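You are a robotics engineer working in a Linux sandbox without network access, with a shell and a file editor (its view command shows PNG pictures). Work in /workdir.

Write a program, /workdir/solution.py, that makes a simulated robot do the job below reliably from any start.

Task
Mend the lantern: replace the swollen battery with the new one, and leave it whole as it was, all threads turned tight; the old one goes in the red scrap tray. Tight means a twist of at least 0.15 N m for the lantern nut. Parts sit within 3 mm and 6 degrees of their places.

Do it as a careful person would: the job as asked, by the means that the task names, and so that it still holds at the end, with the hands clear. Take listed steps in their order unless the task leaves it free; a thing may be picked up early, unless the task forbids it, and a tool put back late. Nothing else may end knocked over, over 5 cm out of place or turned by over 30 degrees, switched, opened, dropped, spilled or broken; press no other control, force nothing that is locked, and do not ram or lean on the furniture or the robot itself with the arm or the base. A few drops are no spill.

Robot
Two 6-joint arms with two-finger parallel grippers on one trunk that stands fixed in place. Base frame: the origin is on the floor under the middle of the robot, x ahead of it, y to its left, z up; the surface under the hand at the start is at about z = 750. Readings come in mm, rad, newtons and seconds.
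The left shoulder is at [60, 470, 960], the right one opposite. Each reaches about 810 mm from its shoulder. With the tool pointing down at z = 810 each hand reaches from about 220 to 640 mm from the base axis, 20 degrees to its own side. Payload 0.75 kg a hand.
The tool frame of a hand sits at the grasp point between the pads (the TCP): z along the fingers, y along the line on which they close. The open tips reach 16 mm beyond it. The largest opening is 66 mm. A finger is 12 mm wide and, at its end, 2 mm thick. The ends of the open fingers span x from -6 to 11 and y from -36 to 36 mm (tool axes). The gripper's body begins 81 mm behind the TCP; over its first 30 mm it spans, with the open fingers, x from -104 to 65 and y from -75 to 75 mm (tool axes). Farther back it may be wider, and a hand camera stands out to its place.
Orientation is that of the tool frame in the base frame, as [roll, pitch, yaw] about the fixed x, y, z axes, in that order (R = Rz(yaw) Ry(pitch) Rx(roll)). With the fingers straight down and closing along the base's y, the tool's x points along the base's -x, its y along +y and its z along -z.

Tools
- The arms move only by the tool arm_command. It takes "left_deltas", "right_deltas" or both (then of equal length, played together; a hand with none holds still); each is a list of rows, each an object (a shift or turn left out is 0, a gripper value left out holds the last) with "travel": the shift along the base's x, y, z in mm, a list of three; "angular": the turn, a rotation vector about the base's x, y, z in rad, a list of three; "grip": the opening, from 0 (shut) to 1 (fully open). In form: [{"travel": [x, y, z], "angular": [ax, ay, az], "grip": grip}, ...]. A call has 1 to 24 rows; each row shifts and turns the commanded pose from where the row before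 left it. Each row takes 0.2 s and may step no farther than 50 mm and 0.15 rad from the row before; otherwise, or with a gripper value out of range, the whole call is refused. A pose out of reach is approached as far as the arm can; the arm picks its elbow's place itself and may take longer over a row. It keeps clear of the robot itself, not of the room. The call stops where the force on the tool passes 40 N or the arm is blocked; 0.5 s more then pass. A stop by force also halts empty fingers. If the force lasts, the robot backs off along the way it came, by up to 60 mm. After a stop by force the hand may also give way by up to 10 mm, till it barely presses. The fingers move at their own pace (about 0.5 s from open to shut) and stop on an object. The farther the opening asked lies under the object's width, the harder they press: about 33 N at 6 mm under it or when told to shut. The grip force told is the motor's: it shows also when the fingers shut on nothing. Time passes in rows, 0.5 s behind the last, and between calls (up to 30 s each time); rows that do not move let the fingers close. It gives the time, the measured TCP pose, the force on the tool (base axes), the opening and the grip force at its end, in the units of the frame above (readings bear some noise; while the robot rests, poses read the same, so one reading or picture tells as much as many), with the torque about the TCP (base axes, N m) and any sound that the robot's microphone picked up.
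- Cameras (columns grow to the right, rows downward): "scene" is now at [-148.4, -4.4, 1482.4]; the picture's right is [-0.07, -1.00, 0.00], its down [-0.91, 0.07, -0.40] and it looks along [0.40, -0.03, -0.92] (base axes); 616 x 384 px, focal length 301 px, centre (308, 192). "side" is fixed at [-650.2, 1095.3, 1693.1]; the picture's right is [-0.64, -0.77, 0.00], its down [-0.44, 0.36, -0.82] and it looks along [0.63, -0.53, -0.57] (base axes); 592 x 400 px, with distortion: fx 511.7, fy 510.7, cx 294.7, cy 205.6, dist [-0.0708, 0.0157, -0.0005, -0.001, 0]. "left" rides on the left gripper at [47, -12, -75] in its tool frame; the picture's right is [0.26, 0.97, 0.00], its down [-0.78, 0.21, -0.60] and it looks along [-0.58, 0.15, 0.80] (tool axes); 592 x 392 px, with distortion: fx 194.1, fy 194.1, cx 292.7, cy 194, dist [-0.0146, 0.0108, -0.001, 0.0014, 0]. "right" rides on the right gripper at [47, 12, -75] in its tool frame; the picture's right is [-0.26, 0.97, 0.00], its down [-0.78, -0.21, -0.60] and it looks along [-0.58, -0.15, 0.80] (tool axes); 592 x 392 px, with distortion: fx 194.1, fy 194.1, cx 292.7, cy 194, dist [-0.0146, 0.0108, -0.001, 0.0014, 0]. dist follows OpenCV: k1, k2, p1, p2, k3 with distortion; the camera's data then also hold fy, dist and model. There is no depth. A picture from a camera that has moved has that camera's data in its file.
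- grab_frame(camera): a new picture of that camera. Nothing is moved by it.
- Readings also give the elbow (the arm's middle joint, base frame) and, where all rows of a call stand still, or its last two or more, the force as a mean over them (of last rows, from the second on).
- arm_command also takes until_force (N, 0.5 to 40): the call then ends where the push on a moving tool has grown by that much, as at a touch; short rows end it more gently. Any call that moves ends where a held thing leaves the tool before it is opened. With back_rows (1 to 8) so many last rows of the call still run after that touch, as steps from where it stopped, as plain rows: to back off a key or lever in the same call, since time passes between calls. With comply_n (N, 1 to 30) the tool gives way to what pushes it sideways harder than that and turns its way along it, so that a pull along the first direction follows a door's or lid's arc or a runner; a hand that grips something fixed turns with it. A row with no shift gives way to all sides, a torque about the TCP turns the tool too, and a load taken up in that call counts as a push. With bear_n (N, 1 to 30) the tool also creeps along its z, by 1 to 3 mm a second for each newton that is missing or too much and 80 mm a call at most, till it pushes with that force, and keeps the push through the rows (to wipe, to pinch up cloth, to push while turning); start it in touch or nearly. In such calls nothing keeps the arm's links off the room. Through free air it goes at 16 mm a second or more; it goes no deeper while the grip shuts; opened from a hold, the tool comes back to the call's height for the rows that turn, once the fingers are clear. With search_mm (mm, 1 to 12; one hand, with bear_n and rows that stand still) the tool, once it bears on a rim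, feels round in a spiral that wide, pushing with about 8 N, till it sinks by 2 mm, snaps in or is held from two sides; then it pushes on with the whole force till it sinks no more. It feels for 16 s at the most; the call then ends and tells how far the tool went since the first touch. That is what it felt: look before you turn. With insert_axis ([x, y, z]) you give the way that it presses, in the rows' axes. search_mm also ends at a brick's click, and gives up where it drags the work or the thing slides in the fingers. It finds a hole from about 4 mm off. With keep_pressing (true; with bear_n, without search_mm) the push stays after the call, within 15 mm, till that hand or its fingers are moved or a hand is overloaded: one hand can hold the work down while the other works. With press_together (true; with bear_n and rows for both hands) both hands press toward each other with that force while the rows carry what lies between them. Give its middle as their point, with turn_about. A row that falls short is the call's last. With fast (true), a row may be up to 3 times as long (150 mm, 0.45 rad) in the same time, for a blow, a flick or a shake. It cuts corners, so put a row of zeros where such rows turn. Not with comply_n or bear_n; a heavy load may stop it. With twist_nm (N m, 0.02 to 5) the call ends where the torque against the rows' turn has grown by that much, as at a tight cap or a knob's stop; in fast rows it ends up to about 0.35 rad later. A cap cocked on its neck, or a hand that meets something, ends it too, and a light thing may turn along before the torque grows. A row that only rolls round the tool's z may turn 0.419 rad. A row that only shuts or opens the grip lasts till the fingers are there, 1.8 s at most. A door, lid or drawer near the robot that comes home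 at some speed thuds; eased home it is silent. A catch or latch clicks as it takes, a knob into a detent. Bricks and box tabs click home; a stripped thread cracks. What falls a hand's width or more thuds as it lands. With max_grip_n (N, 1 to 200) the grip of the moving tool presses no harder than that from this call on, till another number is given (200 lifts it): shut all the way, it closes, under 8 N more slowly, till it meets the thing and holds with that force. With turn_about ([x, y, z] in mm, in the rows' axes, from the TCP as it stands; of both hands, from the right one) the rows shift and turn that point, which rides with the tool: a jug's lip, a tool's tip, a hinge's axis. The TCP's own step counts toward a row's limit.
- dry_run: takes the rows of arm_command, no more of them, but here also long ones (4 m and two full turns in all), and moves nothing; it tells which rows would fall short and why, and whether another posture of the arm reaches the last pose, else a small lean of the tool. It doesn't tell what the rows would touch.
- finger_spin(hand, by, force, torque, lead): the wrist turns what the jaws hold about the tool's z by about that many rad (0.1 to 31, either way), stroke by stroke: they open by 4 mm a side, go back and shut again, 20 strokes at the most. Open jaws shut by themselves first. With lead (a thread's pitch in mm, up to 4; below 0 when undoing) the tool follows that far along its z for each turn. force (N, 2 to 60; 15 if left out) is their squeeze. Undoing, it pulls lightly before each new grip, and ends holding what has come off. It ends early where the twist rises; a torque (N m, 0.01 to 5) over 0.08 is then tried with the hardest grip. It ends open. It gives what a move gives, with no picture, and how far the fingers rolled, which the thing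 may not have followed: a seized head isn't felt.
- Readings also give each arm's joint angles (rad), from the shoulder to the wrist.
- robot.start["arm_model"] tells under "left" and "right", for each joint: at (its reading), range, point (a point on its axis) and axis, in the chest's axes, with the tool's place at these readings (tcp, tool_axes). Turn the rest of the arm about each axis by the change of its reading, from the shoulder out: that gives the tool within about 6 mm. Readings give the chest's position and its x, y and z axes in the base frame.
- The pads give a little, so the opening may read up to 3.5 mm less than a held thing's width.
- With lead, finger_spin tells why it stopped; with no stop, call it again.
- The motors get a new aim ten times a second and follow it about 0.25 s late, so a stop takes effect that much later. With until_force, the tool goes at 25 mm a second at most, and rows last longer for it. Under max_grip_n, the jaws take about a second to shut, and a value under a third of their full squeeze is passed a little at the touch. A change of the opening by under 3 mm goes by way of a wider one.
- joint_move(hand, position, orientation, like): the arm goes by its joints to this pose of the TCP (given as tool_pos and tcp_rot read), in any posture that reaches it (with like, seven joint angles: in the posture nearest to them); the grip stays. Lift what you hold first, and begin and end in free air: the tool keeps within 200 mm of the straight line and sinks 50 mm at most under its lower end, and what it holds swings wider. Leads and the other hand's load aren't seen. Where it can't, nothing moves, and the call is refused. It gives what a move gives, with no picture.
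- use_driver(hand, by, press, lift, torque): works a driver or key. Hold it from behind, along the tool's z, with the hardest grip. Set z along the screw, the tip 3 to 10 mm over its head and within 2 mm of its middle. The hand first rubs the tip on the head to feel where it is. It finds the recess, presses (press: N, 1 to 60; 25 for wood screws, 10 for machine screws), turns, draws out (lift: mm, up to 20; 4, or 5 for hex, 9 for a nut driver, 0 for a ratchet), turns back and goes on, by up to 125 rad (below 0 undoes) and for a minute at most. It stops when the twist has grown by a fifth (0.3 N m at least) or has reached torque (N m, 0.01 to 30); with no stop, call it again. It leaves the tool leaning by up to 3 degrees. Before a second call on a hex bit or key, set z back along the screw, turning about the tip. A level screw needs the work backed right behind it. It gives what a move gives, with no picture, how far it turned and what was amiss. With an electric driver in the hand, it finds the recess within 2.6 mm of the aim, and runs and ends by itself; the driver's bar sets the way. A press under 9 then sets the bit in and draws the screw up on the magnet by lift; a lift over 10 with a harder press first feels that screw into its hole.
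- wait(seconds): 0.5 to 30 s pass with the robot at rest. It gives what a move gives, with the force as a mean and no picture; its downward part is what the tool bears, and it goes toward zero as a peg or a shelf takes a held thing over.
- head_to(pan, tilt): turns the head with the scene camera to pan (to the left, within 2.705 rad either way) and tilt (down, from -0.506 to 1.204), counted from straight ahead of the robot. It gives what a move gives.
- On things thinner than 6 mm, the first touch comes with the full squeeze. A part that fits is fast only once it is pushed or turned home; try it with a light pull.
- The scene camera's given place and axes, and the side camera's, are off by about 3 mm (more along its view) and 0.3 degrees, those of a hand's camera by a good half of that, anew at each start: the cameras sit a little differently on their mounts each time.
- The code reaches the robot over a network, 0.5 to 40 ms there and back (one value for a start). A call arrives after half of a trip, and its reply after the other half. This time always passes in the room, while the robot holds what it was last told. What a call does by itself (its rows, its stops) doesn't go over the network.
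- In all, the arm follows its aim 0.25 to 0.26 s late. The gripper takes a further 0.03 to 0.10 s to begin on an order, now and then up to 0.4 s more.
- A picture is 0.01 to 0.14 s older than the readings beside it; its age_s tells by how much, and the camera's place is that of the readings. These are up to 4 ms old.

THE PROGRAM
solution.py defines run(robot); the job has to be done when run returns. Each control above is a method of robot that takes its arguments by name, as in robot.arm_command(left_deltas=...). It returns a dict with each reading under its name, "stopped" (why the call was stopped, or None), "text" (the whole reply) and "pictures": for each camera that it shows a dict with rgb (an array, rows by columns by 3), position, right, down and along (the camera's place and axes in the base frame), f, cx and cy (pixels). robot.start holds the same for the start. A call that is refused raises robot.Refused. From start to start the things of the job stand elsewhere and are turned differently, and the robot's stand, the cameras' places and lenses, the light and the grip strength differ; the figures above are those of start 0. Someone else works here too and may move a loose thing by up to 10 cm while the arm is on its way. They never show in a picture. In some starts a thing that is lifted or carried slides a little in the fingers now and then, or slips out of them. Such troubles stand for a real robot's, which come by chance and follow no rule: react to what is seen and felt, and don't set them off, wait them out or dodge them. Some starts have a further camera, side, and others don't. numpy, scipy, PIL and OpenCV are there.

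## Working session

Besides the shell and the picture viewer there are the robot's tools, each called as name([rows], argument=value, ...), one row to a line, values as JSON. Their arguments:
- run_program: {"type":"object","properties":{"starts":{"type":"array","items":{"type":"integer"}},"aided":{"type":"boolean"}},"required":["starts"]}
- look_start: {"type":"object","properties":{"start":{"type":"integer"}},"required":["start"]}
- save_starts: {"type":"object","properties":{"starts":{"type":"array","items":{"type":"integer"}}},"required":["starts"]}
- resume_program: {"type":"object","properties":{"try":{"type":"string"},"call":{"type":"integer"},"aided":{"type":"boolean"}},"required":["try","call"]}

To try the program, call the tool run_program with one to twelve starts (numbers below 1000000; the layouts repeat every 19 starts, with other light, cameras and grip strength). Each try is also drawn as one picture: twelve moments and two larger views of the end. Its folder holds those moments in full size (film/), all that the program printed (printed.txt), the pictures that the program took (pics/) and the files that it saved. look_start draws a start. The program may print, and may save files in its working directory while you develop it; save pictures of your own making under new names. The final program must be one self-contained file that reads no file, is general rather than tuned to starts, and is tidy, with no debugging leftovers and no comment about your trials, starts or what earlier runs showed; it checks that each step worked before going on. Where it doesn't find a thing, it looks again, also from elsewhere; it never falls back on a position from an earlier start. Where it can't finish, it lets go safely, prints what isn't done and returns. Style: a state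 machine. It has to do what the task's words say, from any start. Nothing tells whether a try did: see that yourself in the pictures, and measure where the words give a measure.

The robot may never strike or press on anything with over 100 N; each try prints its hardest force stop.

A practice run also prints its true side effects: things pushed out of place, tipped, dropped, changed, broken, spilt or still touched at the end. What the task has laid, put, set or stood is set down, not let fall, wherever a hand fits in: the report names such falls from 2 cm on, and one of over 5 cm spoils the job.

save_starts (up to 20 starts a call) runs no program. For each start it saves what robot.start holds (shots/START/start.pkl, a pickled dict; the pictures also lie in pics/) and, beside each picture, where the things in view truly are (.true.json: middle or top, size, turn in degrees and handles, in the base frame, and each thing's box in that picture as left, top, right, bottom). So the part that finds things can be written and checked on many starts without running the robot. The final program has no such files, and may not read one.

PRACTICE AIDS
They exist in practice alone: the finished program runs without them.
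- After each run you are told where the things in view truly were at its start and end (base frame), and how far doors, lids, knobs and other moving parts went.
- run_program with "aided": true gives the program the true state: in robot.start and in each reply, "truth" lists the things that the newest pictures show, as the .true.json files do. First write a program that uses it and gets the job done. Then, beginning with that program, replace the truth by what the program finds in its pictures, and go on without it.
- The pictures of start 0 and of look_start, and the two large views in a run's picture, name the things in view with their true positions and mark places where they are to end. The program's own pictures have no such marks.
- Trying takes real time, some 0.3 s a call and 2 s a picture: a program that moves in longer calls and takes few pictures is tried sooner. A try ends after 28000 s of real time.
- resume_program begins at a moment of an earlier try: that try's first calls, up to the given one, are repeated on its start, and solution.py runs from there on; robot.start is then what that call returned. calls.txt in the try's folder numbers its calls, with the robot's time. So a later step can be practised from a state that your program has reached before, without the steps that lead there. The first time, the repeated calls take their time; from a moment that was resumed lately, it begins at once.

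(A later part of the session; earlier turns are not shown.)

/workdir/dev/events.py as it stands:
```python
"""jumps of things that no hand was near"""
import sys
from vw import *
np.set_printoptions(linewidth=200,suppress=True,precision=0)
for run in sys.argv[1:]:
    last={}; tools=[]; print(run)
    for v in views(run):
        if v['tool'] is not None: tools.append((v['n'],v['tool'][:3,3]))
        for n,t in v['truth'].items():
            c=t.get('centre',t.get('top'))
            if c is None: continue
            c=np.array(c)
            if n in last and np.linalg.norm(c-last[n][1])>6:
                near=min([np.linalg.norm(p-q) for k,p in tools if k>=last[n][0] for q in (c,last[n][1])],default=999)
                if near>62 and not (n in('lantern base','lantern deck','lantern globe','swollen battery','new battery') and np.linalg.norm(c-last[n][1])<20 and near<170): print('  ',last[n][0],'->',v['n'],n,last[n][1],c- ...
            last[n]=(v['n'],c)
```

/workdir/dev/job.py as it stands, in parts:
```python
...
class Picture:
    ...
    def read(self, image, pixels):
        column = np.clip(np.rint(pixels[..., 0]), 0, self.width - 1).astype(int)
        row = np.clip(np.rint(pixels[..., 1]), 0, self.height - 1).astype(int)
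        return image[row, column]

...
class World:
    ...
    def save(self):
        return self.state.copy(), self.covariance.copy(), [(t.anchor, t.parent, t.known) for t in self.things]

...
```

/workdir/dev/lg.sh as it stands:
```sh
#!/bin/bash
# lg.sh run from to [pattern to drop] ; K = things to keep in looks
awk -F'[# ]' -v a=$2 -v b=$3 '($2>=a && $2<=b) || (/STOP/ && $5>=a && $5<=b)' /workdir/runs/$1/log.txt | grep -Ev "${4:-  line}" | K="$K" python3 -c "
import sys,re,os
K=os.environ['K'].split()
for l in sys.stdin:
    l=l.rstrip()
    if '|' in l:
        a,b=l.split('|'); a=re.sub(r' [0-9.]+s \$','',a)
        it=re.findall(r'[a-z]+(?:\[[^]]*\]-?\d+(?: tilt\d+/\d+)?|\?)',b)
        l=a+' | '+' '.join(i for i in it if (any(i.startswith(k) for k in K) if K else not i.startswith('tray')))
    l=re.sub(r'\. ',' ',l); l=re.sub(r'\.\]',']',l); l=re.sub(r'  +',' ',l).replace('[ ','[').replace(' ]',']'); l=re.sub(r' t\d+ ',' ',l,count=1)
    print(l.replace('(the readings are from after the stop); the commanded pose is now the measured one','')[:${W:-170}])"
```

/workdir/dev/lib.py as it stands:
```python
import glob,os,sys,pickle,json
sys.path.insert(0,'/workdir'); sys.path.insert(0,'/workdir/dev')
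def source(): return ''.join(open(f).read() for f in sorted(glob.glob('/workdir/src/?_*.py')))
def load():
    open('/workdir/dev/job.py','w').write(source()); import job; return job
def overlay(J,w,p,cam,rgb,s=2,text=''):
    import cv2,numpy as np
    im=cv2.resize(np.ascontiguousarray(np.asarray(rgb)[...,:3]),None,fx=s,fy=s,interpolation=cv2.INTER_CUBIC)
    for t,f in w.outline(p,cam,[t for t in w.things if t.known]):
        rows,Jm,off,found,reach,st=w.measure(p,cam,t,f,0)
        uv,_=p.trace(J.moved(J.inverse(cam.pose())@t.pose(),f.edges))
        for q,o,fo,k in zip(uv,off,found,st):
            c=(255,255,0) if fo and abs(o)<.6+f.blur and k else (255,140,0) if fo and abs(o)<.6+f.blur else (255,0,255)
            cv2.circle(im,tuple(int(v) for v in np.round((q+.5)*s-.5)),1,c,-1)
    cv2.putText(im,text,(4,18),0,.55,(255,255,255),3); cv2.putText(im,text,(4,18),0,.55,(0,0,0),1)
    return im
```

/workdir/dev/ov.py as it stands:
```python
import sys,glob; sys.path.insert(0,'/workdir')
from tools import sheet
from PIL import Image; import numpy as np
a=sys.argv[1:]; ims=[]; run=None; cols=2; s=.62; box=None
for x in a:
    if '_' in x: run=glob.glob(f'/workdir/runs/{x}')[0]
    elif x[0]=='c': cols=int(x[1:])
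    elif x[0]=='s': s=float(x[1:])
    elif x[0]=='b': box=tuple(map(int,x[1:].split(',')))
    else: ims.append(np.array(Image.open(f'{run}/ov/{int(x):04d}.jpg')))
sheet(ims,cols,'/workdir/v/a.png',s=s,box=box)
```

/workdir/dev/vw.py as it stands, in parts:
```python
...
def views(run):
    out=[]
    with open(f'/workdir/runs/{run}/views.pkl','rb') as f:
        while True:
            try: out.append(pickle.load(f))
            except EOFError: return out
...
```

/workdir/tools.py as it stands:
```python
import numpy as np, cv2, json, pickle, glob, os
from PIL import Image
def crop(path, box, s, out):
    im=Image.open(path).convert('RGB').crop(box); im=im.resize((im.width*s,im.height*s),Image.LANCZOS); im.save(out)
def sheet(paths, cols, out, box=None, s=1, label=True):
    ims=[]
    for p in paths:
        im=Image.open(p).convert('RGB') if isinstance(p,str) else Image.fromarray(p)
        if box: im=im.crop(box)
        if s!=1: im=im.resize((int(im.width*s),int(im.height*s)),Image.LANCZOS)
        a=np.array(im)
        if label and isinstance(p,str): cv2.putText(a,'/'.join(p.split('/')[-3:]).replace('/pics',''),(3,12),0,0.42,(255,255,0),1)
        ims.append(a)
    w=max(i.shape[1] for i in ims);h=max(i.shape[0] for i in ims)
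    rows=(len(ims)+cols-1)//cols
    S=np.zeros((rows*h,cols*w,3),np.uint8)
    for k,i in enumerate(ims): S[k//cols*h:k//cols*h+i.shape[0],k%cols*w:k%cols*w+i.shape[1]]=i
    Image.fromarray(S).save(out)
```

run_program(starts=[1,3,12,14,2,7,10,11], aided=true)

```text
start 1: the program ran to its end; ended at 671 s after 497 calls; force stops 0; side effects: none; picture: runs/016_start1/film.png
truly, at the start (base frame, mm): lantern base middle [310.0, 65.0, 830.0], turned -45.0 degrees; new battery middle [395.0, 107.0, 788.0], turned 89.0 degrees; lantern deck middle [310.0, 66.0, 845.0], turned -45.0 degrees; lantern globe middle [310.0, 66.0, 864.0], turned -45.0 degrees; lantern nut middle [310.0, 66.0, 906.0], turned -45.0 degrees; red scrap tray inside top [365.0, -304.0, 754.0], turned -86.0 degrees; blue repair board middle [326.0, 54.0, 754.0], turned -87.0 degrees; black tester clip middle [546.0, 209.0, 755.0], turned -56.0 degrees; red tester clip middle [534.0, 152.0, 755.0], turned -98.0 degrees; lantern leaflet middle [319.0, 501.0, 883.0], turned -92.0 degrees; red probe plug middle [545.0, 124.0, 754.0], turned -98.0 degrees; black probe lead middle [546.0, 119.0, 754.0]; black probe plug middle [574.0, 197.0, 754.0], turned -56.0 degrees; driver chip middle [483.0, 30.0, 751.0], turned -50.0 degrees; faulty led board middle [587.0, 112.0, 778.0], turned -104.0 degrees; green hook clip lead middle [571.0, 350.0, 752.0]
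truly, at the end (base frame, mm): lantern base middle [305.0, 69.0, 830.0], turned -46.0 degrees; new battery middle [288.0, 88.0, 793.0], turned -46.0 degrees; lantern deck middle [306.0, 69.0, 845.0], turned -47.0 degrees; lantern globe middle [306.0, 70.0, 864.0], turned -93.0 degrees; lantern nut middle [306.0, 69.0, 906.0], turned 64.0 degrees; swollen battery middle [371.0, -302.0, 786.0], turned 26.0 degrees; red scrap tray inside top [365.0, -304.0, 754.0], turned -86.0 degrees; lantern leaflet middle [319.0, 501.0, 883.0], turned -92.0 degrees; red scrap tray middle [365.0, -304.0, 765.0], turned -86.0 degrees; iron strip switch middle [486.0, -575.0, 781.0], turned to -12.0 degrees (shut -12.0, open 12.0); short stand iron plug middle [487.0, -630.0, 801.0], turned 90.0 degrees; empty bulb housing middle [550.0, -322.0, 769.0], turned 71.0 degrees; spring stand iron plug middle [487.0, -690.0, 801.0], turned 90.0 degrees; green hook clip lead middle [571.0, 350.0, 752.0]
truly, parts that move: iron strip switch turns from -12 (shut) to 12 (open) degrees: -12 at the start, -12 to -12 on the way, -12 at the end; tweezer leaf turns from 0 (shut) to 4 (open) degrees: -0 at the start, -0 to -0 on the way, -0 at the end; pump release button slides from 0 (shut) to 3 (open) mm: -0 at the start, -0 to -0 on the way, -0 at the end
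start_nut: the lantern base has moved
The nut is on by 5.5 turns and tight with 0.30 N m.
The lantern is mended.

start 3: the program ran to its end; ended at 971 s after 823 calls; force stops 0; side effects: none; picture: runs/016_start3/film.png
truly, at the start (base frame, mm): lantern base middle [495.0, 166.0, 830.0], turned -85.0 degrees; new battery middle [511.0, 54.0, 788.0], turned -35.0 degrees; lantern deck middle [496.0, 166.0, 845.0], turned -85.0 degrees; lantern globe middle [496.0, 166.0, 864.0], turned -85.0 degrees; lantern nut middle [496.0, 166.0, 906.0], turned -85.0 degrees; red scrap tray inside top [464.0, -284.0, 754.0], turned -66.0 degrees; blue repair board middle [452.0, 48.0, 754.0], turned -90.0 degrees; red scrap tray middle [464.0, -284.0, 765.0], turned -66.0 degrees
truly, at the end (base frame, mm): lantern base middle [465.0, 183.0, 830.0], turned -92.0 degrees; new battery middle [467.0, 209.0, 793.0], turned -92.0 degrees; lantern deck middle [466.0, 182.0, 845.0], turned -92.0 degrees; lantern globe middle [466.0, 182.0, 864.0], turned -90.0 degrees; lantern nut middle [466.0, 183.0, 906.0], turned -168.0 degrees; swollen battery middle [466.0, -283.0, 786.0], turned 24.0 degrees; red scrap tray inside top [464.0, -284.0, 754.0], turned -66.0 degrees; lantern leaflet middle [449.0, 533.0, 883.0], turned -89.0 degrees; red scrap tray middle [464.0, -284.0, 765.0], turned -66.0 degrees
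truly, parts that move: tweezer leaf turns from 0 (shut) to 4 (open) degrees: -0 at the start, -0 to -0 on the way, -0 at the end; iron strip switch turns from -12 (shut) to 12 (open) degrees: -12 at the start, -12 to -12 on the way, -12 at the end; pump release button slides from 0 (shut) to 3 (open) mm: -0 at the start, -0 to -0 on the way, -0 at the end
unscrew_nut: the scrap tray has moved
fit_new_battery: no arm can bring the new battery to a free spot
fit_new_battery: no arm can bring the new battery to a free spot
fit_new_battery: the new battery does not go into its place
fit_new_battery: the new battery does not go into its place
The nut is on by 6.4 turns and tight with 0.27 N m.
The lantern is mended.

start 12: the program ran to its end; ended at 683 s after 527 calls; force stops 0; side effects: none; picture: runs/016_start12/film.png
truly, at the start (base frame, mm): lantern base middle [487.0, 114.0, 830.0], turned -81.0 degrees; new battery middle [524.0, 262.0, 788.0], turned -149.0 degrees; lantern deck middle [488.0, 114.0, 845.0], turned -81.0 degrees; lantern globe middle [488.0, 114.0, 864.0], turned -81.0 degrees; lantern nut middle [488.0, 114.0, 906.0], turned -81.0 degrees; red scrap tray inside top [522.0, -200.0, 754.0], turned -84.0 degrees; blue repair board middle [480.0, 147.0, 754.0], turned -92.0 degrees; red scrap tray middle [522.0, -200.0, 765.0], turned -84.0 degrees
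truly, at the end (base frame, mm): lantern base middle [489.0, 122.0, 830.0], turned -86.0 degrees; new battery middle [489.0, 148.0, 793.0], turned -86.0 degrees; lantern deck middle [490.0, 122.0, 845.0], turned -87.0 degrees; lantern globe middle [490.0, 122.0, 864.0], turned -125.0 degrees; lantern nut middle [490.0, 122.0, 906.0], turned 54.0 degrees; swollen battery middle [522.0, -198.0, 786.0], turned -63.0 degrees; red scrap tray inside top [522.0, -200.0, 754.0], turned -84.0 degrees; lantern leaflet middle [473.0, 593.0, 883.0], turned -91.0 degrees
truly, parts that move: tweezer leaf turns from 0 (shut) to 4 (open) degrees: -0 at the start, -0 to -0 on the way, -0 at the end; pump release button slides from 0 (shut) to 3 (open) mm: -0 at the start, -0 to -0 on the way, -0 at the end; iron strip switch turns from -12 (shut) to 12 (open) degrees: -12 at the start, -12 to -12 on the way, -12 at the end
scrap_old_battery: no arm can bring the swollen battery to a free spot
scrap_old_battery: no arm can bring the swollen battery to a free spot
The nut is on by 6.4 turns and tight with 0.19 N m.
The lantern is mended.

start 14: the program ran to its end; ended at 754 s after 595 calls; force stops 0; side effects: none; picture: runs/016_start14/film.png
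truly, at the start (base frame, mm): lantern base middle [457.0, 59.0, 830.0], turned -99.0 degrees; new battery middle [462.0, -61.0, 788.0], turned 97.0 degrees; lantern deck middle [458.0, 59.0, 845.0], turned -99.0 degrees; lantern globe middle [458.0, 59.0, 864.0], turned -99.0 degrees; lantern nut middle [458.0, 59.0, 906.0], turned -99.0 degrees; red scrap tray inside top [448.0, -250.0, 754.0], turned -106.0 degrees; red scrap tray middle [448.0, -250.0, 765.0], turned -106.0 degrees; blue repair board middle [463.0, 55.0, 754.0], turned -93.0 degrees; tweezers middle [629.0, -78.0, 755.0], turned 76.0 degrees; tweezer leaf middle [631.0, -91.0, 754.0], turned to -0.0 degrees (shut 0.0, open 4.0); lantern leaflet middle [456.0, 505.0, 883.0], turned -93.0 degrees
truly, at the end (base frame, mm): lantern base middle [430.0, 78.0, 830.0], turned -109.0 degrees; new battery middle [440.0, 102.0, 793.0], turned -109.0 degrees; lantern deck middle [432.0, 78.0, 845.0], turned -109.0 degrees; lantern globe middle [432.0, 78.0, 864.0], turned -167.0 degrees; lantern nut middle [431.0, 78.0, 906.0], turned 24.0 degrees; swollen battery middle [451.0, -249.0, 786.0], turned 29.0 degrees; red scrap tray inside top [448.0, -249.0, 754.0], turned -106.0 degrees; lantern leaflet middle [456.0, 505.0, 883.0], turned -93.0 degrees; red scrap tray middle [448.0, -249.0, 765.0], turned -106.0 degrees
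truly, parts that move: tweezer leaf turns from 0 (shut) to 4 (open) degrees: -0 at the start, -0 to -0 on the way, -0 at the end
scrap_old_battery: the swollen battery has left the fingers
The nut is on by 6.3 turns and tight with 0.32 N m.
The lantern is mended.

start 2: the program ran to its end; ended at 729 s after 552 calls; force stops 0; side effects: none; picture: runs/016_start2/film.png
truly, at the start (base frame, mm): lantern base middle [352.0, 116.0, 830.0], turned -62.0 degrees; new battery middle [365.0, 225.0, 788.0], turned -45.0 degrees; lantern deck middle [353.0, 117.0, 845.0], turned -62.0 degrees; lantern globe middle [353.0, 117.0, 864.0], turned -62.0 degrees; lantern nut middle [353.0, 117.0, 906.0], turned -62.0 degrees; red scrap tray inside top [377.0, -139.0, 754.0], turned -97.0 degrees; red scrap tray middle [377.0, -139.0, 765.0], turned -97.0 degrees; blue repair board middle [328.0, 162.0, 754.0], turned -87.0 degrees; tweezers middle [479.0, 22.0, 755.0], turned 76.0 degrees; tweezer leaf middle [481.0, 9.0, 754.0], turned to -0.0 degrees (shut 0.0, open 4.0); driver chip middle [483.0, 130.0, 751.0], turned -50.0 degrees; red probe lead middle [505.0, 112.0, 753.0]; black tester clip middle [546.0, 309.0, 755.0], turned -56.0 degrees; red tester clip middle [534.0, 252.0, 755.0], turned -98.0 degrees; red test probe middle [544.0, 96.0, 755.0], turned 97.0 degrees; red probe plug middle [545.0, 224.0, 754.0], turned -98.0 degrees
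truly, at the end (base frame, mm): lantern base middle [356.0, 118.0, 830.0], turned -73.0 degrees; new battery middle [350.0, 143.0, 793.0], turned -73.0 degrees; lantern deck middle [357.0, 118.0, 845.0], turned -73.0 degrees; lantern globe middle [357.0, 118.0, 864.0], turned -73.0 degrees; lantern nut middle [357.0, 118.0, 906.0], turned 87.0 degrees; swollen battery middle [379.0, -137.0, 786.0], turned -143.0 degrees; red scrap tray inside top [377.0, -139.0, 754.0], turned -97.0 degrees; lantern leaflet middle [305.0, 608.0, 883.0], turned -89.0 degrees; short stand iron plug middle [487.0, -530.0, 801.0], turned 90.0 degrees; iron strip switch middle [486.0, -475.0, 781.0], turned to -12.0 degrees (shut -12.0, open 12.0); spring stand iron plug middle [487.0, -590.0, 801.0], turned 90.0 degrees; black crocodile clip middle [473.0, 561.0, 754.0], turned 176.0 degrees; green hook clip middle [489.0, 605.0, 753.0], turned 99.0 degrees; yellow hook clip middle [501.0, 607.0, 753.0], turned 96.0 degrees; red hook clip middle [515.0, 596.0, 753.0], turned 103.0 degrees; black tester clip middle [546.0, 309.0, 755.0], turned -56.0 degrees
truly, parts that move: tweezer leaf turns from 0 (shut) to 4 (open) degrees: -0 at the start, -0 to -0 on the way, -0 at the end; iron strip switch turns from -12 (shut) to 12 (open) degrees: -12 at the start, -12 to -12 on the way, -12 at the end; pump release button slides from 0 (shut) to 3 (open) mm: -0 at the start, -0 to -0 on the way, -0 at the end
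unscrew_nut: the lantern nut is not where it was
unscrew_nut: the new battery has moved
tighten_nut: the turn failed: the nut has left the fingers
The nut is on by 6.6 turns and tight with 0.25 N m.
The lantern is mended.

start 7: the program ran to its end; ended at 657 s after 511 calls; force stops 0; side effects: none; picture: runs/016_start7/film.png
truly, at the start (base frame, mm): lantern base middle [366.0, 134.0, 830.0], turned -82.0 degrees; new battery middle [497.0, 258.0, 788.0], turned 24.0 degrees; lantern deck middle [367.0, 134.0, 845.0], turned -82.0 degrees; lantern globe middle [367.0, 134.0, 864.0], turned -82.0 degrees; lantern nut middle [367.0, 134.0, 906.0], turned -82.0 degrees; red scrap tray inside top [475.0, -197.0, 754.0], turned -82.0 degrees; blue repair board middle [419.0, 145.0, 754.0], turned -91.0 degrees; black tester clip middle [646.0, 309.0, 755.0], turned -56.0 degrees; red tester clip middle [634.0, 252.0, 755.0], turned -98.0 degrees; lantern leaflet middle [414.0, 630.0, 883.0], turned -93.0 degrees; red probe plug middle [645.0, 224.0, 754.0], turned -98.0 degrees; black probe lead middle [646.0, 219.0, 754.0]; black probe plug middle [674.0, 297.0, 754.0], turned -56.0 degrees; driver chip middle [583.0, 130.0, 751.0], turned -50.0 degrees; red scrap tray middle [475.0, -197.0, 765.0], turned -82.0 degrees; faulty led board middle [687.0, 212.0, 778.0], turned -104.0 degrees
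truly, at the end (base frame, mm): lantern base middle [362.0, 131.0, 830.0], turned -98.0 degrees; new battery middle [366.0, 156.0, 793.0], turned -98.0 degrees; lantern deck middle [363.0, 130.0, 845.0], turned -98.0 degrees; lantern globe middle [364.0, 130.0, 864.0], turned -98.0 degrees; lantern nut middle [363.0, 131.0, 906.0], turned 50.0 degrees; swollen battery middle [477.0, -196.0, 786.0], turned -150.0 degrees; red scrap tray inside top [475.0, -197.0, 754.0], turned -82.0 degrees; lantern leaflet middle [414.0, 630.0, 883.0], turned -93.0 degrees; short stand iron plug middle [587.0, -530.0, 801.0], turned 90.0 degrees; iron strip switch middle [586.0, -475.0, 781.0], turned to -12.0 degrees (shut -12.0, open 12.0); spring stand iron plug middle [587.0, -590.0, 801.0], turned 90.0 degrees; red scrap tray middle [475.0, -197.0, 765.0], turned -82.0 degrees
truly, parts that move: iron strip switch turns from -12 (shut) to 12 (open) degrees: -12 at the start, -12 to -12 on the way, -12 at the end; tweezer leaf turns from 0 (shut) to 4 (open) degrees: -0 at the start, -0 to -0 on the way, -0 at the end; pump release button slides from 0 (shut) to 3 (open) mm: -0 at the start, -0 to -0 on the way, -0 at the end
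The nut is on by 6.5 turns and tight with 0.34 N m.
The lantern is mended.

start 10: the program ran to its end; ended at 667 s after 515 calls; force stops 0; side effects: none; picture: runs/016_start10/film.png
truly, at the start (base frame, mm): lantern base middle [330.0, 28.0, 830.0], turned -55.0 degrees; new battery middle [338.0, -113.0, 788.0], turned -135.0 degrees; lantern deck middle [331.0, 28.0, 845.0], turned -55.0 degrees; lantern globe middle [331.0, 28.0, 864.0], turned -55.0 degrees; lantern nut middle [331.0, 28.0, 906.0], turned -55.0 degrees; red scrap tray inside top [284.0, -285.0, 754.0], turned -80.0 degrees; blue repair board middle [334.0, 59.0, 754.0], turned -89.0 degrees; red scrap tray middle [284.0, -285.0, 765.0], turned -80.0 degrees; tweezers middle [479.0, -78.0, 755.0], turned 76.0 degrees; tweezer leaf middle [481.0, -91.0, 754.0], turned to -0.0 degrees (shut 0.0, open 4.0); driver chip middle [483.0, 30.0, 751.0], turned -50.0 degrees; empty bulb housing middle [550.0, -322.0, 769.0], turned 71.0 degrees; red tester clip middle [534.0, 152.0, 755.0], turned -98.0 degrees; red probe plug middle [545.0, 124.0, 754.0], turned -98.0 degrees; black probe lead middle [546.0, 119.0, 754.0]; red probe lead middle [505.0, 12.0, 753.0]
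truly, at the end (base frame, mm): lantern base middle [324.0, 36.0, 830.0], turned -58.0 degrees; new battery middle [311.0, 59.0, 793.0], turned -58.0 degrees; lantern deck middle [325.0, 36.0, 845.0], turned -58.0 degrees; lantern globe middle [324.0, 36.0, 864.0], turned -62.0 degrees; lantern nut middle [325.0, 36.0, 906.0], turned 38.0 degrees; swollen battery middle [286.0, -284.0, 786.0], turned 32.0 degrees; red scrap tray inside top [284.0, -285.0, 754.0], turned -80.0 degrees; lantern leaflet middle [323.0, 508.0, 883.0], turned -93.0 degrees; red scrap tray middle [284.0, -285.0, 765.0], turned -80.0 degrees; black crocodile clip middle [473.0, 461.0, 754.0], turned 176.0 degrees; iron strip switch middle [486.0, -575.0, 781.0], turned to -12.0 degrees (shut -12.0, open 12.0); short stand iron plug middle [487.0, -630.0, 801.0], turned 90.0 degrees; green hook clip middle [489.0, 505.0, 753.0], turned 99.0 degrees; yellow hook clip middle [501.0, 507.0, 753.0], turned 96.0 degrees; usb lead socket middle [527.0, 524.0, 754.0], turned 95.0 degrees; bulb diffuser middle [495.0, 612.0, 768.0], turned -90.0 degrees
truly, parts that move: tweezer leaf turns from 0 (shut) to 4 (open) degrees: -0 at the start, -0 to -0 on the way, -0 at the end; iron strip switch turns from -12 (shut) to 12 (open) degrees: -12 at the start, -12 to -12 on the way, -12 at the end; pump release button slides from 0 (shut) to 3 (open) mm: -0 at the start, -0 to -0 on the way, -0 at the end
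The nut is on by 6.3 turns and tight with 0.25 N m.
The lantern is mended.

start 11: the program ran to its end; ended at 704 s after 557 calls; force stops 0; side effects: none; picture: runs/016_start11/film.png
truly, at the start (base frame, mm): lantern base middle [406.0, 86.0, 830.0], turned -83.0 degrees; new battery middle [304.0, 155.0, 788.0], turned -103.0 degrees; lantern deck middle [407.0, 87.0, 845.0], turned -83.0 degrees; lantern globe middle [407.0, 87.0, 864.0], turned -83.0 degrees; lantern nut middle [407.0, 87.0, 906.0], turned -83.0 degrees; red scrap tray inside top [358.0, -193.0, 754.0], turned -95.0 degrees; red scrap tray middle [358.0, -193.0, 765.0], turned -95.0 degrees; tweezers middle [529.0, 22.0, 755.0], turned 76.0 degrees; tweezer leaf middle [531.0, 9.0, 754.0], turned to -0.0 degrees (shut 0.0, open 4.0); blue repair board middle [366.0, 139.0, 754.0], turned -86.0 degrees; empty bulb housing middle [600.0, -222.0, 769.0], turned 71.0 degrees; desoldering pump middle [656.0, -125.0, 763.0], turned -173.0 degrees; red probe lead middle [555.0, 112.0, 753.0]; red test probe middle [594.0, 96.0, 755.0], turned 97.0 degrees
truly, at the end (base frame, mm): lantern base middle [404.0, 88.0, 830.0], turned -86.0 degrees; new battery middle [403.0, 114.0, 793.0], turned -86.0 degrees; lantern deck middle [405.0, 88.0, 845.0], turned -86.0 degrees; lantern globe middle [405.0, 89.0, 864.0], turned -86.0 degrees; lantern nut middle [405.0, 88.0, 906.0], turned 52.0 degrees; swollen battery middle [363.0, -189.0, 786.0], turned -139.0 degrees; red scrap tray inside top [359.0, -193.0, 754.0], turned -95.0 degrees; lantern leaflet middle [363.0, 606.0, 883.0], turned -95.0 degrees; short stand iron plug middle [537.0, -530.0, 801.0], turned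 90.0 degrees; iron strip switch middle [536.0, -475.0, 781.0], turned to -12.0 degrees (shut -12.0, open 12.0); spring stand iron plug middle [537.0, -590.0, 801.0], turned 90.0 degrees; red scrap tray middle [359.0, -193.0, 765.0], turned -95.0 degrees; black crocodile clip middle [523.0, 561.0, 754.0], turned 176.0 degrees
truly, parts that move: tweezer leaf turns from 0 (shut) to 4 (open) degrees: -0 at the start, -0 to -0 on the way, -0 at the end; iron strip switch turns from -12 (shut) to 12 (open) degrees: -12 at the start, -12 to -12 on the way, -12 at the end
The nut is on by 6.4 turns and tight with 0.30 N m.
The lantern is mended.
```

```bash
cd /workdir; for s in 1 3 12 14 2 7 10 11; do echo "== $s"; grep -E "DOUBT|SETBACK|STOP" runs/016_start$s/log.txt | cut -c1-120 | sed 's/Setback//' | tr '\n' ';' | cut -c1-900; echo; grep -E "seated" runs/016_start$s/log.txt | grep -A9 "new battery" | tail -5 | awk '{$2="";$3="";print}' | tr '\n' ';' | sed 's/  */ /g'; echo;  grep "plan lantern globe" runs/016_start$s/log.txt | tail -1; done; cd dev; OMP_NUM_THREADS=1 python events.py 016_start{1,3,12,14,2,7,10,11}
```

```text
== 1
#392 t522   DOUBT repair board;#392 t522   DOUBT lantern base;#392 t522 SETBACK start_nut ('the lantern base has moved');

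#294 new battery [ 0.1 -0.7 0.5] 0.1;#342 lantern deck [ 0.3 -0.5 0.3] 0.1;#385 lantern globe [ 1.4 -2.3 -0.5] 0.2;#424 lantern nut [-0. 0.4 -0.9] -0.9;
#360 t485   plan lantern globe ('left', 'lean -0.19', '[310.7  65.4 830. ] y135.1 t0.0') 0.0s
== 3
#13 t18   DOUBT scrap tray;#16 t26 SETBACK unscrew_nut ('the scrap tray has moved');#332 t398 SETBACK fit_new_battery ('no arm can bring the new battery to a free spot');#340 t408 SETBACK fit_new_battery ('no arm can bring the new battery to a free spot');#454 t534 SETBACK fit_new_battery ('the new battery does not go into its place');#526 t616 SETBACK fit_new_battery ('the new battery does not go into its place');

#375 new battery [1.5 0.6 1.4] -0.1;#553 new battery [ 1.6 -0.9 -0.5] 0.3;#601 lantern deck [ 0.9 -0.6 -0.1] -0.1;#644 lantern globe [ 2.1 -0.4 -0.5] 0.5;#677 lantern nut [ 1.1 0.3 -1.4] -0.1;
#620 t727   plan lantern globe ('left', 'lean -0.20', '[494.9 170.9 830. ] y95.1 t0.0') 0.0s
== 12
#188 t244 SETBACK scrap_old_battery ('no arm can bring the swollen battery to a free spot');#196 t256 SETBACK scrap_old_battery ('no arm can bring the swollen battery to a free spot');

#305 new battery [ 0.8 -1.4 0.1] 0.0;#349 lantern deck [ 1.9 -0.5 0.4] 0.0;#391 lantern globe [ 2.5 -1.8 -0.5] 0.6;#423 lantern nut [-0.1 -0.8 -0.7] 0.0;
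#368 t472   plan lantern globe ('left', 'lean -0.41', '[491.4 120.1 830. ] y97.3 t0.0') 0.0s
== 14
#39 t53   DOUBT scrap tray;#64 t90   DOUBT repair board;#102 t141   DOUBT scrap tray;#240 t317 SETBACK scrap_old_battery ('the swollen battery has left the fingers');   #241 arm_command STOP/SOUND stopped in row 1 (right hand): the held thing left the tool; the commanded pose is now th;

#310 new battery [0.2 0.4 0.1] 0.3;#355 new battery [ 0.3 -1.5 0.8] -0.6;#415 lantern deck [ 0.7 -0.6 0.2] 0.5;#456 lantern globe [ 0.8 -1.1 -0.1] -0.2;#490 lantern nut [-0.2 -0.6 -1.1] 0.3;
#433 t551   plan lantern globe ('left', 'lean -0.20', '[455.4  63.8 830. ] y79.1 t0.0') 0.0s
== 2
#18 t30   DOUBT repair board;#18 t30 SETBACK unscrew_nut ('the lantern nut is not where it was');#32 t53   DOUBT repair board;#32 t53   DOUBT new battery;#32 t53 SETBACK unscrew_nut ('the new battery has moved');#44 t73   DOUBT repair board;#152 t222   DOUBT repair board;#189 t269   DOUBT repair board;#277 t380   DOUBT repair board;#374 t495   DOUBT repair board;#518 t686 SETBACK tighten_nut ('the turn failed: the nut has left the fingers');#528 t701   DOUBT repair board;

#312 new battery [ 0.9 -0.8 1.3] -0.1;#358 lantern deck [ 0.4 -0.4 0.1] 0.3;#402 lantern globe [ 1. -1.7 0. ] 0.3;#433 lantern nut [-0.1 0.9 -0.9] 0.4;
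#377 t498   plan lantern globe ('left', 'lean -0.21', '[343.  119.6 830. ] y118.8 t0.0') 0.0s
== 7

#294 new battery [ 0.6 -0.5 0.8] -0.0;#344 lantern deck [ 0.1 -0.5 -0. ] -0.1;#385 lantern globe [ 1.2 -0.9 -0.1] -0.2;#414 lantern nut [ 0.1 0.3 -0.8] 0.3;
#362 t452   plan lantern globe ('left', 'lean 0.01', '[365.8 131.3 830. ] y98.8 t0.0') 0.0s
== 10
#33 t53   DOUBT repair board;#33 t53   DOUBT scrap tray;#59 t90   DOUBT scrap tray;#69 t104   DOUBT repair board;#69 t104   DOUBT scrap tray;#422 t539   DOUBT scrap tray;

#247 new battery [0.6 0.8 0.9] -0.1;#288 new battery [ 1.2 -0.4 0.7] -0.5;#337 lantern deck [ 0.1 -0.8 0.1] 0.3;#381 lantern globe [ 0.7 -1.7 0.3] 0.2;#418 lantern nut [-0.3 -0.1 -0.9] -0.1;
#356 t464   plan lantern globe ('left', 'lean -0.20', '[328.9  33.2 830. ] y125.4 t0.0') 0.0s
== 11

#323 new battery [ 0.8 -1.8 0.8] -0.3;#374 lantern deck [ 1.8 -0.2 -0.1] 0.1;#419 lantern globe [ 2.3 -1.9 -1. ] 0.5;#453 lantern nut [-0.3 1.2 -2.4] -0.8;#461 lantern nut [-0.1 1.2 -2.4] -0.0;
#392 t494   plan lantern globe ('left', 'lean -0.19', '[409.6  89.5 830. ] y98.2 t0.0') 0.0s
016_start1
016_start3
016_start12
016_start14
016_start2
016_start7
016_start10
016_start11
```

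```bash
cd /workdir/dev; cat > tight.py <<'E'
import sys,re
from vw import *
for run in sys.argv[1:]:
    L=open(f'/workdir/runs/{run}/log.txt').read()
    a=int(re.search(r'#(\d+) t\d+ STATE start_nut',L)[1]); ev=[]
    for m in re.finditer(r'#(\d+) t\d+ +turn \[(\S+), (\S+)\] thread (\S+) .* gap (\S+) tq (\S+)',L):
        if int(m[1])>a: ev.append((int(m[1]),f'{m[4]}:{m[6]}'))
    for v in views(run):
        t=v['truth']; n,b,g=t.get('lantern nut'),t.get('lantern base'),t.get('lantern globe')
        if v['n']>a and n and b and g and n['centre'][2]>900 and v['tool'] is not None:
            ev.append((v['n'],f"[n{(n['yaw']-b['yaw'])%360:.0f} z{n['centre'][2]-764:.0f} g{(g['yaw']-b['yaw']+180)%360-180:.0f} b{b['yaw']:.0f} tip{v['tool'][2,3]-16-756:.0f}]"))
    out=[]
    for _,e in sorted(ev):
        if e[0]=='[' and out and out[-1][0]=='[': out.pop()
        out.append(e)
    print(run,*out)
E
OMP_NUM_THREADS=1 python tight.py 016_start{1,3,12,14,2,7,10,11}; python ov.py 016_start1 392 c1 s.6; cp ../v/a.png ../v/a1.png; python ov.py 016_start2 18 32 44 c3 s.55;  cp ../v/a.png ../v/a2.png; python ov.py 016_start3 13 c1 s.6; cd ..; python - <<'E'
from PIL import Image
a,b,c=[Image.open(f'/workdir/v/{n}.png') for n in ('a1','a2','a')]
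im=Image.new('RGB',(max(b.width,a.width+c.width),a.height+b.height)); im.paste(a,(0,0)); im.paste(c,(a.width,0)); im.paste(b,(0,a.height)); im.save('/workdir/v/a.png')
E
```

```text
016_start1 [n272 z148 g-1 b-44 tip149] 0.84:0.06 [n328 z147 g0 b-44 tip153] 1.69:0.05 [n28 z146 g0 b-44 tip154] 2.53:0.08 [n85 z145 g0 b-44 tip154] 3.37:0.07 [n143 z145 g0 b-44 tip153] 4.21:0.0 [n201 z144 g-1 b-44 tip152] 5.06:0.04 [n258 z143 g-1 b-44 tip150] 5.15:0.11 5.24:0.14 5.28:0.18 5.32:0.17 5.36:0.2 5.40:0.24 5.44:0.33 5.48:0.37
016_start3 [n41 z148 g0 b-86 tip148] 0.57:0.04 [n196 z147 g2 b-87 tip151] 1.14:0.02 [n350 z147 g2 b-87 tip150] 1.72:0.01 [n144 z146 g2 b-87 tip148] 2.29:0.05 [n302 z146 g2 b-88 tip148] 2.86:0.05 [n96 z145 g2 b-88 tip149] 3.43:0.03 [n250 z144 g2 b-88 tip146] 4.00:0.01 [n45 z144 g1 b-90 tip147] 4.58:0.02 [n198 z143 g1 b-90 tip147] 4.67:0.06 4.77:0.06 4.86:0.07 4.96:0.06 5.05:0.07 [n26 z143 g1 b-90 tip145] 5.15:0.05 5.24:0.06 5.34:0.03 5.43:0.07 5.53:0.03 [n217 z142 g2 b-90 tip146] 5.62:0.08 5.72:0.06 5.81:0.05 5.91:0.05 6.00:0.07 [n45 z142 g2 b-90 tip146] 6.10:0.19 6.14:0.14 6.18:0.15 6.22:0.21 6.26:0.17 6.30:0.19 6.34:0.19 6.37:0.3 6.41:0.29
016_start12 [n257 z148 g7 b-83 tip151] 0.84:0.05 [n314 z147 g7 b-83 tip150] 1.68:0.06 [n10 z146 g7 b-83 tip150] 2.53:0.06 [n66 z145 g7 b-83 tip146] 3.37:0.06 [n120 z145 g7 b-83 tip152] 4.21:0.07 [n177 z144 g7 b-83 tip146] 5.06:0.05 [n234 z143 g7 b-83 tip145] 5.15:0.06 5.25:0.07 5.34:0.01 5.44:0.07 5.53:0.15 5.57:0.08 5.61:0.11 5.70:0.3 5.75:0.22 5.78:0.3 5.83:0.25 5.86:0.41 [n313 z142 g-40 b-84 tip145] 5.90:0.02 5.94:0.04 6.04:0.11 6.13:0.19 6.17:0.18 6.21:0.22 6.25:0.3 6.29:0.22 6.33:0.31 6.37:0.22 6.41:0.28
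016_start14 [n238 z148 g-57 b-101 tip149] 0.84:-0.01 [n296 z147 g-58 b-103 tip154] 1.69:0.04 [n353 z146 g-58 b-103 tip150] 2.53:0.02 [n49 z145 g-58 b-104 tip148] 3.37:0.03 [n106 z145 g-58 b-105 tip147] 4.21:0.07 [n164 z144 g-58 b-106 tip146] 5.06:0.02 [n223 z143 g-57 b-108 tip146] 5.15:0.04 5.25:0.05 5.34:0.05 5.44:0.01 5.53:0.09 5.63:0.05 5.73:0.08 5.82:0.04 [n310 z142 g-57 b-108 tip146] 5.92:0.08 6.01:0.08 6.11:0.16 6.15:0.29 6.19:0.18 6.23:0.24 6.26:0.24 6.30:0.37 6.34:0.32
016_start2 [n264 z148 g0 b-62 tip151] 0.84:0.05 [n323 z147 g0 b-62 tip150] 1.69:0.08 [n20 z146 g0 b-62 tip150] 2.53:0.05 [n78 z145 g0 b-62 tip149] 3.37:0.01 [n135 z145 g0 b-62 tip148] 4.21:0.07 [n193 z144 g0 b-62 tip147] 5.06:-0.03 [n250 z143 g0 b-62 tip147] 5.15:0.0 5.25:-0.02 5.34:-0.03 5.44:-0.06 5.53:-0.04 5.63:-0.01 5.72:0.03 5.82:0.01 [n335 z142 g0 b-62 tip144] 5.91:0.01 6.01:0.03 6.10:0.23 6.14:0.3 6.18:0.15 6.22:0.26 6.26:0.44 6.30:0.08 6.34:0.29 [n200 z142 g0 b-72 tip143] 6.47:0.23 6.51:0.32 6.55:0.27
016_start7 [n270 z148 g0 b-81 tip150] 0.84:0.01 [n333 z147 g0 b-88 tip151] 1.69:0.02 [n29 z146 g0 b-88 tip150] 2.53:0.06 [n85 z145 g0 b-88 tip148] 3.37:0.08 [n142 z145 g0 b-88 tip152] 4.22:0.1 [n199 z144 g-1 b-88 tip152] 5.06:0.06 [n258 z143 g0 b-89 tip146] 5.15:0.12 5.25:0.08 5.34:0.06 5.44:0.1 5.53:0.11 5.63:0.07 5.72:0.08 5.82:0.09 [n343 z142 g0 b-89 tip145] 5.91:0.09 6.01:0.09 6.10:0.2 6.14:0.12 6.18:0.18 6.22:0.2 6.26:0.17 6.30:0.16 6.34:0.27 6.38:0.2 6.42:0.24 6.46:0.33 6.50:0.48
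016_start10 [n181 z148 g0 b-55 tip150] 0.84:0.07 [n239 z147 g0 b-56 tip149] 1.69:0.03 [n296 z146 g-1 b-56 tip148] 2.53:0.06 [n352 z145 g-1 b-56 tip148] 3.37:0.06 [n48 z145 g-1 b-56 tip147] 4.21:0.05 [n103 z144 g-1 b-56 tip145] 5.06:0.04 [n162 z143 g0 b-57 tip145] 5.15:0.05 5.25:0.06 5.34:0.02 5.44:0.09 5.53:0.07 5.63:0.05 5.72:0.09 5.82:0.04 [n249 z142 g0 b-57 tip143] 5.91:0.24 5.95:0.17 5.99:0.22 6.03:0.13 6.07:0.16 6.11:0.14 6.15:0.21 6.19:0.21 6.23:0.31 6.27:0.3
016_start11 [n250 z148 g0 b-82 tip150] 0.84:0.07 [n308 z147 g0 b-84 tip152] 1.69:0.04 [n5 z146 g0 b-84 tip148] 2.53:0.05 [n62 z145 g0 b-84 tip149] 3.37:0.09 [n118 z145 g0 b-84 tip147] 4.21:0.08 [n174 z144 g0 b-84 tip146] 5.06:0.1 [n231 z143 g-1 b-84 tip146] 5.15:0.07 5.25:0.07 5.34:0.04 5.44:0.01 5.53:0.01 5.63:0.04 5.73:0.07 5.82:0.05 [n317 z142 g0 b-85 tip143] 5.92:0.02 6.01:0.1 6.11:0.15 6.20:0.27 6.24:0.29 6.28:0.28 6.32:0.36 6.36:0.4
```

View /workdir/v/a.png

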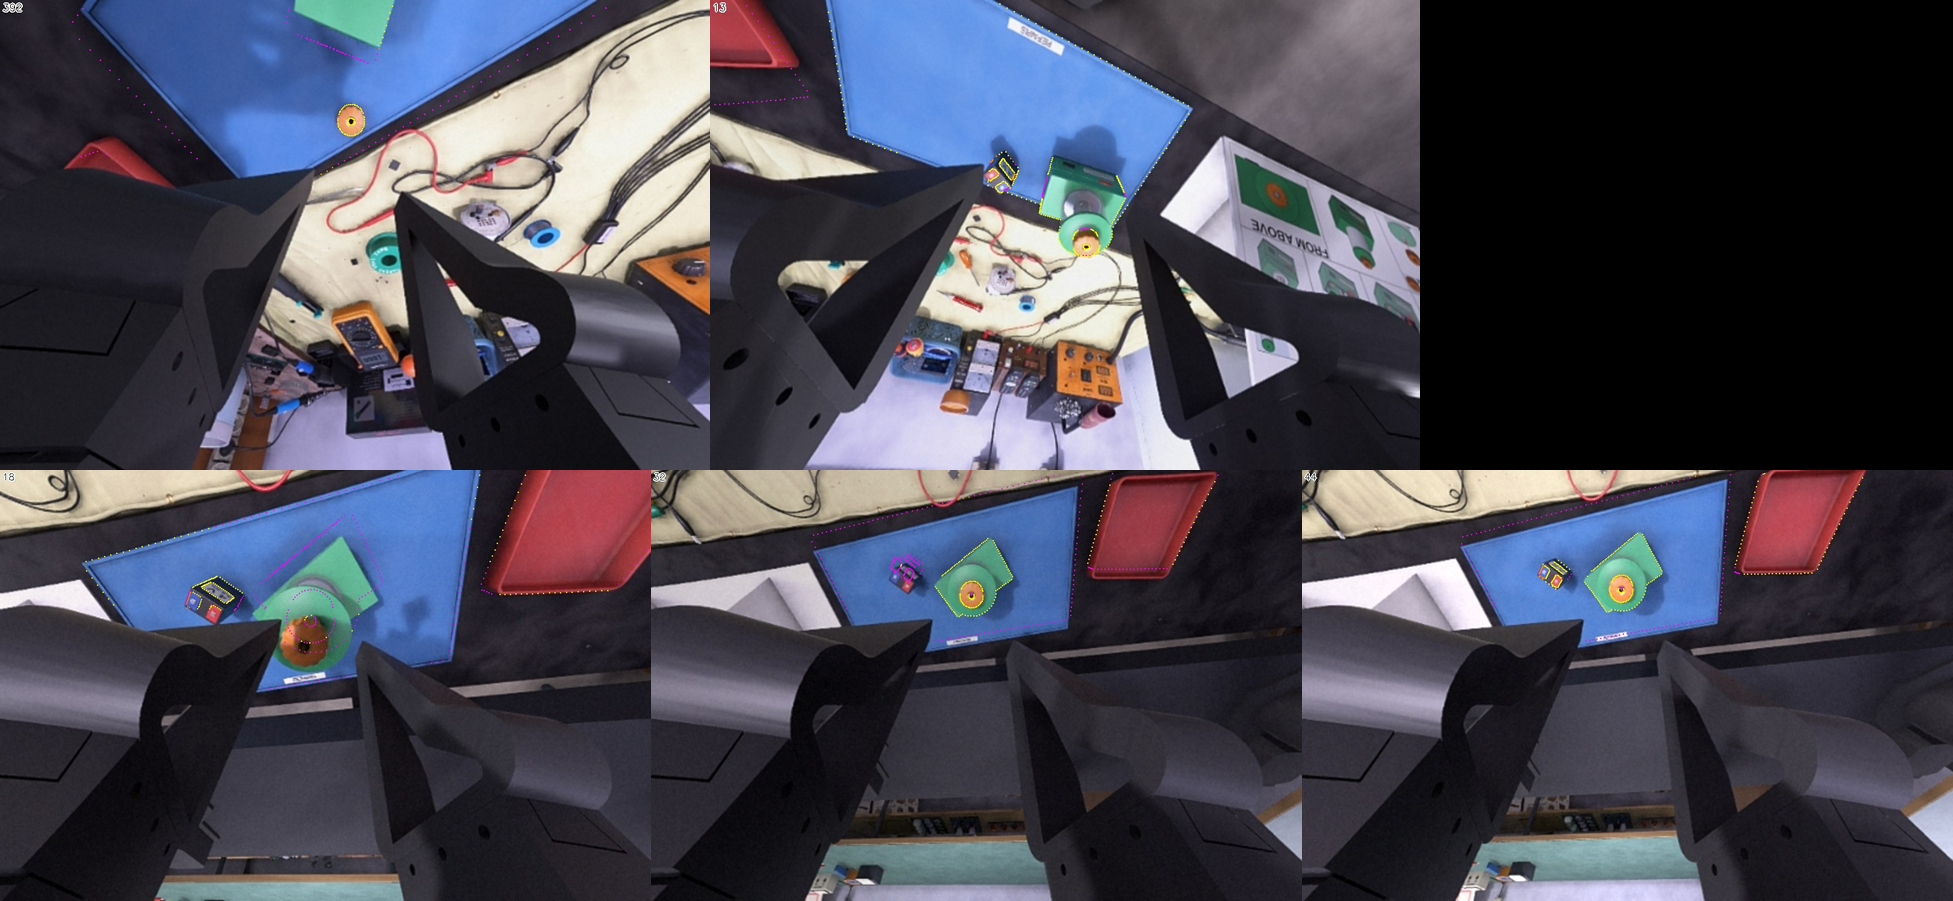

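```bash
cd /workdir; awk -F'[# ]' '$2>=476 && $2<=493' runs/016_start1/raw.txt | sed 's/ j\[[^]]*\]//; s/  */ /g' | cut -c1-130; K="nut base" dev/lg.sh 016_start1 474 483 XXX; echo; awk -F'[# ]' '$2>=508 && $2<=519' runs/016_start2/raw.txt | sed 's/ j\[[^]]*\]//; s/  */ /g' | cut -c1-130
```

```text
#476 l n13 d[0. 0. 0.] a[ 53. -13. 5292.] -> [312.2, 77.0, 921.0] g55.9 F[4.4, -6.9, -0.8] T0.03 
#478 l n2 d[ -3. 0.4 -22.7] a[25. 16. 0.] -> [312.5, 75.8, 916.4] g55.9 F[2.2, -2.2, 4.2] T-0.03 
#479 l n1 d[0. 0. 0.] a[0. 0. 0.] -> [312.0, 76.0, 913.4] g26.7 F[0.4, 1.7, 2.4] T0.0 
#480 l n10 d[ -2. 6.1 -17.9] a[ 10. 64. -597.] -> [312.6, 76.4, 913.5] g26.7 F[1.8, -4.0, 19.1] T0.11 
#481 l n8 d[0. 0. 0.] a[ -30. 40. -598.] -> [313.0, 76.6, 913.5] g26.7 F[1.3, -2.0, 17.5] T0.14 
#482 l n5 d[0. 0. 0.] a[ -12. 17. -249.] -> [313.1, 76.5, 913.5] g26.7 F[-0.5, -0.7, 15.9] T0.18 
#483 l n5 d[0. 0. 0.] a[ -12. 17. -249.] -> [313.1, 76.4, 913.4] g26.7 F[3.3, -6.3, 21.0] T0.17 
#484 l n5 d[0. 0. 0.] a[ -12. 17. -249.] -> [313.0, 76.4, 913.4] g26.7 F[3.4, -7.2, 20.3] T0.2 
#485 l n5 d[0. 0. 0.] a[ -12. 17. -249.] -> [312.8, 76.4, 913.4] g26.7 F[3.8, -7.0, 20.6] T0.24 
#486 l n5 d[0. 0. 0.] a[ -12. 17. -249.] -> [312.6, 76.3, 913.4] g26.7 F[2.6, -4.5, 18.9] T0.33 
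#487 l n5 d[0. 0. 0.] a[ -12. 17. -249.] -> [312.3, 76.3, 913.4] g26.7 F[0.3, -3.7, 20.2] T0.37 
#488 l n1 d[ 4.2 -5.7 24.3] a[-51. -34. 31.] -> [312.1, 76.3, 913.3] g26.7 F[-1.5, 3.4, -2.6] T0.0 
#489 l n1 d[0. 0. 0.] a[0. 0. 0.] -> [311.9, 76.2, 913.5] g37.8 F[-1.7, 3.2, -1.2] T0.01 
#490 l n5 d[-0.7 0.3 50.3] a[-15. -7. -5.] -> [311.2, 76.7, 951.0] g37.8 F[-0.5, 0.2, -6.0] T-0.02 
#491 l n7 d[ -1.2 1.5 128.7] a[34. 21. -0.] -> [311.1, 75.6, 1097.2] g37.8 F[-9.8, 15.2, -9.5] T0.02 
#492 l n12 d[-20.2 357.4 3. ] a[ -22. -19. 1042.] -> [294.8, 433.1, 1101.3] g37.8 F[6.3, -1.8, 2.9] T0.04 
#474 grip 56.0 -> 55.9
#475 line l [308.4 66.6 921.8] err [-0.9 1.5 -2.8] [11 5 1] F [-0.8, 0.2, -6.1]
#477 look l [308 67.3 922.4] y92.4 t0.6 g55.9 | base[0.8 -0.9 0.5]-1 nut[0.9 -2.3 -0.1]0
#478 line l [307.9 65.7 917.4] err [0.4 0.3 0.5] [-3 -0 -2] F [2.2, -2.2, 4.2]
#479 grip 0 -> 26.7
#480 turn [-0.6, 14.0] thread 5.15 nutz 142.8 yaw 135.1 gap 26.7 tq 0.11
#481 turn [-0.6, 14.0] thread 5.24 nutz 142.7 yaw 135.1 gap 26.7 tq 0.14
#482 turn [-0.25, 14.0] thread 5.28 nutz 142.7 yaw 135.1 gap 26.7 tq 0.18
#483 turn [-0.25, 14.0] thread 5.32 nutz 142.7 yaw 135.1 gap 26.7 tq 0.17

#508 l n1 d[0. 0. 0.] a[0. 0. 0.] -> [347.5, 127.4, 920.3] g26.2 F[3.9, -2.6, 8.1] T-0.06 
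#509 l n10 d[ -2.2 3.6 -13.9] a[ -44. 7. -599.] -> [347.2, 127.3, 920.1] g26.2 F[0.8, -1.0, 18.3] T0.01 
#510 l n8 d[0. 0. 0.] a[ -71. -17. -596.] -> [346.7, 127.7, 920.0] g26.2 F[3.8, -3.6, 20.7] T0.03 
#511 l n8 d[0. 0. 0.] a[ -71. -17. -596.] -> [346.7, 128.0, 919.9] g26.2 F[-1.4, 1.1, 18.6] T0.23 
#512 l n5 d[0. 0. 0.] a[ -30. -7. -248.] -> [346.7, 128.1, 919.9] g26.2 F[1.1, -2.8, 20.6] T0.3 
#513 l n5 d[0. 0. 0.] a[ -30. -7. -248.] -> [345.7, 129.1, 919.1] g26.2 F[1.1, 0.4, 20.9] T0.15 
#514 l n5 d[0. 0. 0.] a[ -30. -7. -248.] -> [345.8, 130.9, 919.1] g25.8 F[-1.9, 4.6, 18.4] T0.26 
#515 l n5 d[0. 0. 0.] a[ -30. -7. -248.] -> [348.9, 132.9, 918.2] g25.5 F[1.7, 2.5, 19.3] T0.44 
#516 l n5 d[0. 0. 0.] a[ -30. -7. -248.] -> [350.6, 134.3, 917.9] g23.9 F[1.6, 4.7, 16.2] T0.08 
#517 l n5 d[0. 0. 0.] a[ -30. -7. -248.] -> [352.7, 136.2, 917.8] g22.8 F[-3.1, 9.9, 13.4] T0.29 
#518 l n5 d[0. 0. 0.] a[ -30. -7. -248.] -> [354.4, 137.5, 918.3] g19.4 F[2.5, 6.3, 16.4] T0.06 
#519 l n1 d[11.6 5. 20.7] a[-23. -45. 24.] -> [354.7, 137.4, 918.3] g19.4 F[2.6, -0.7, 1.6] T-0.01 
```

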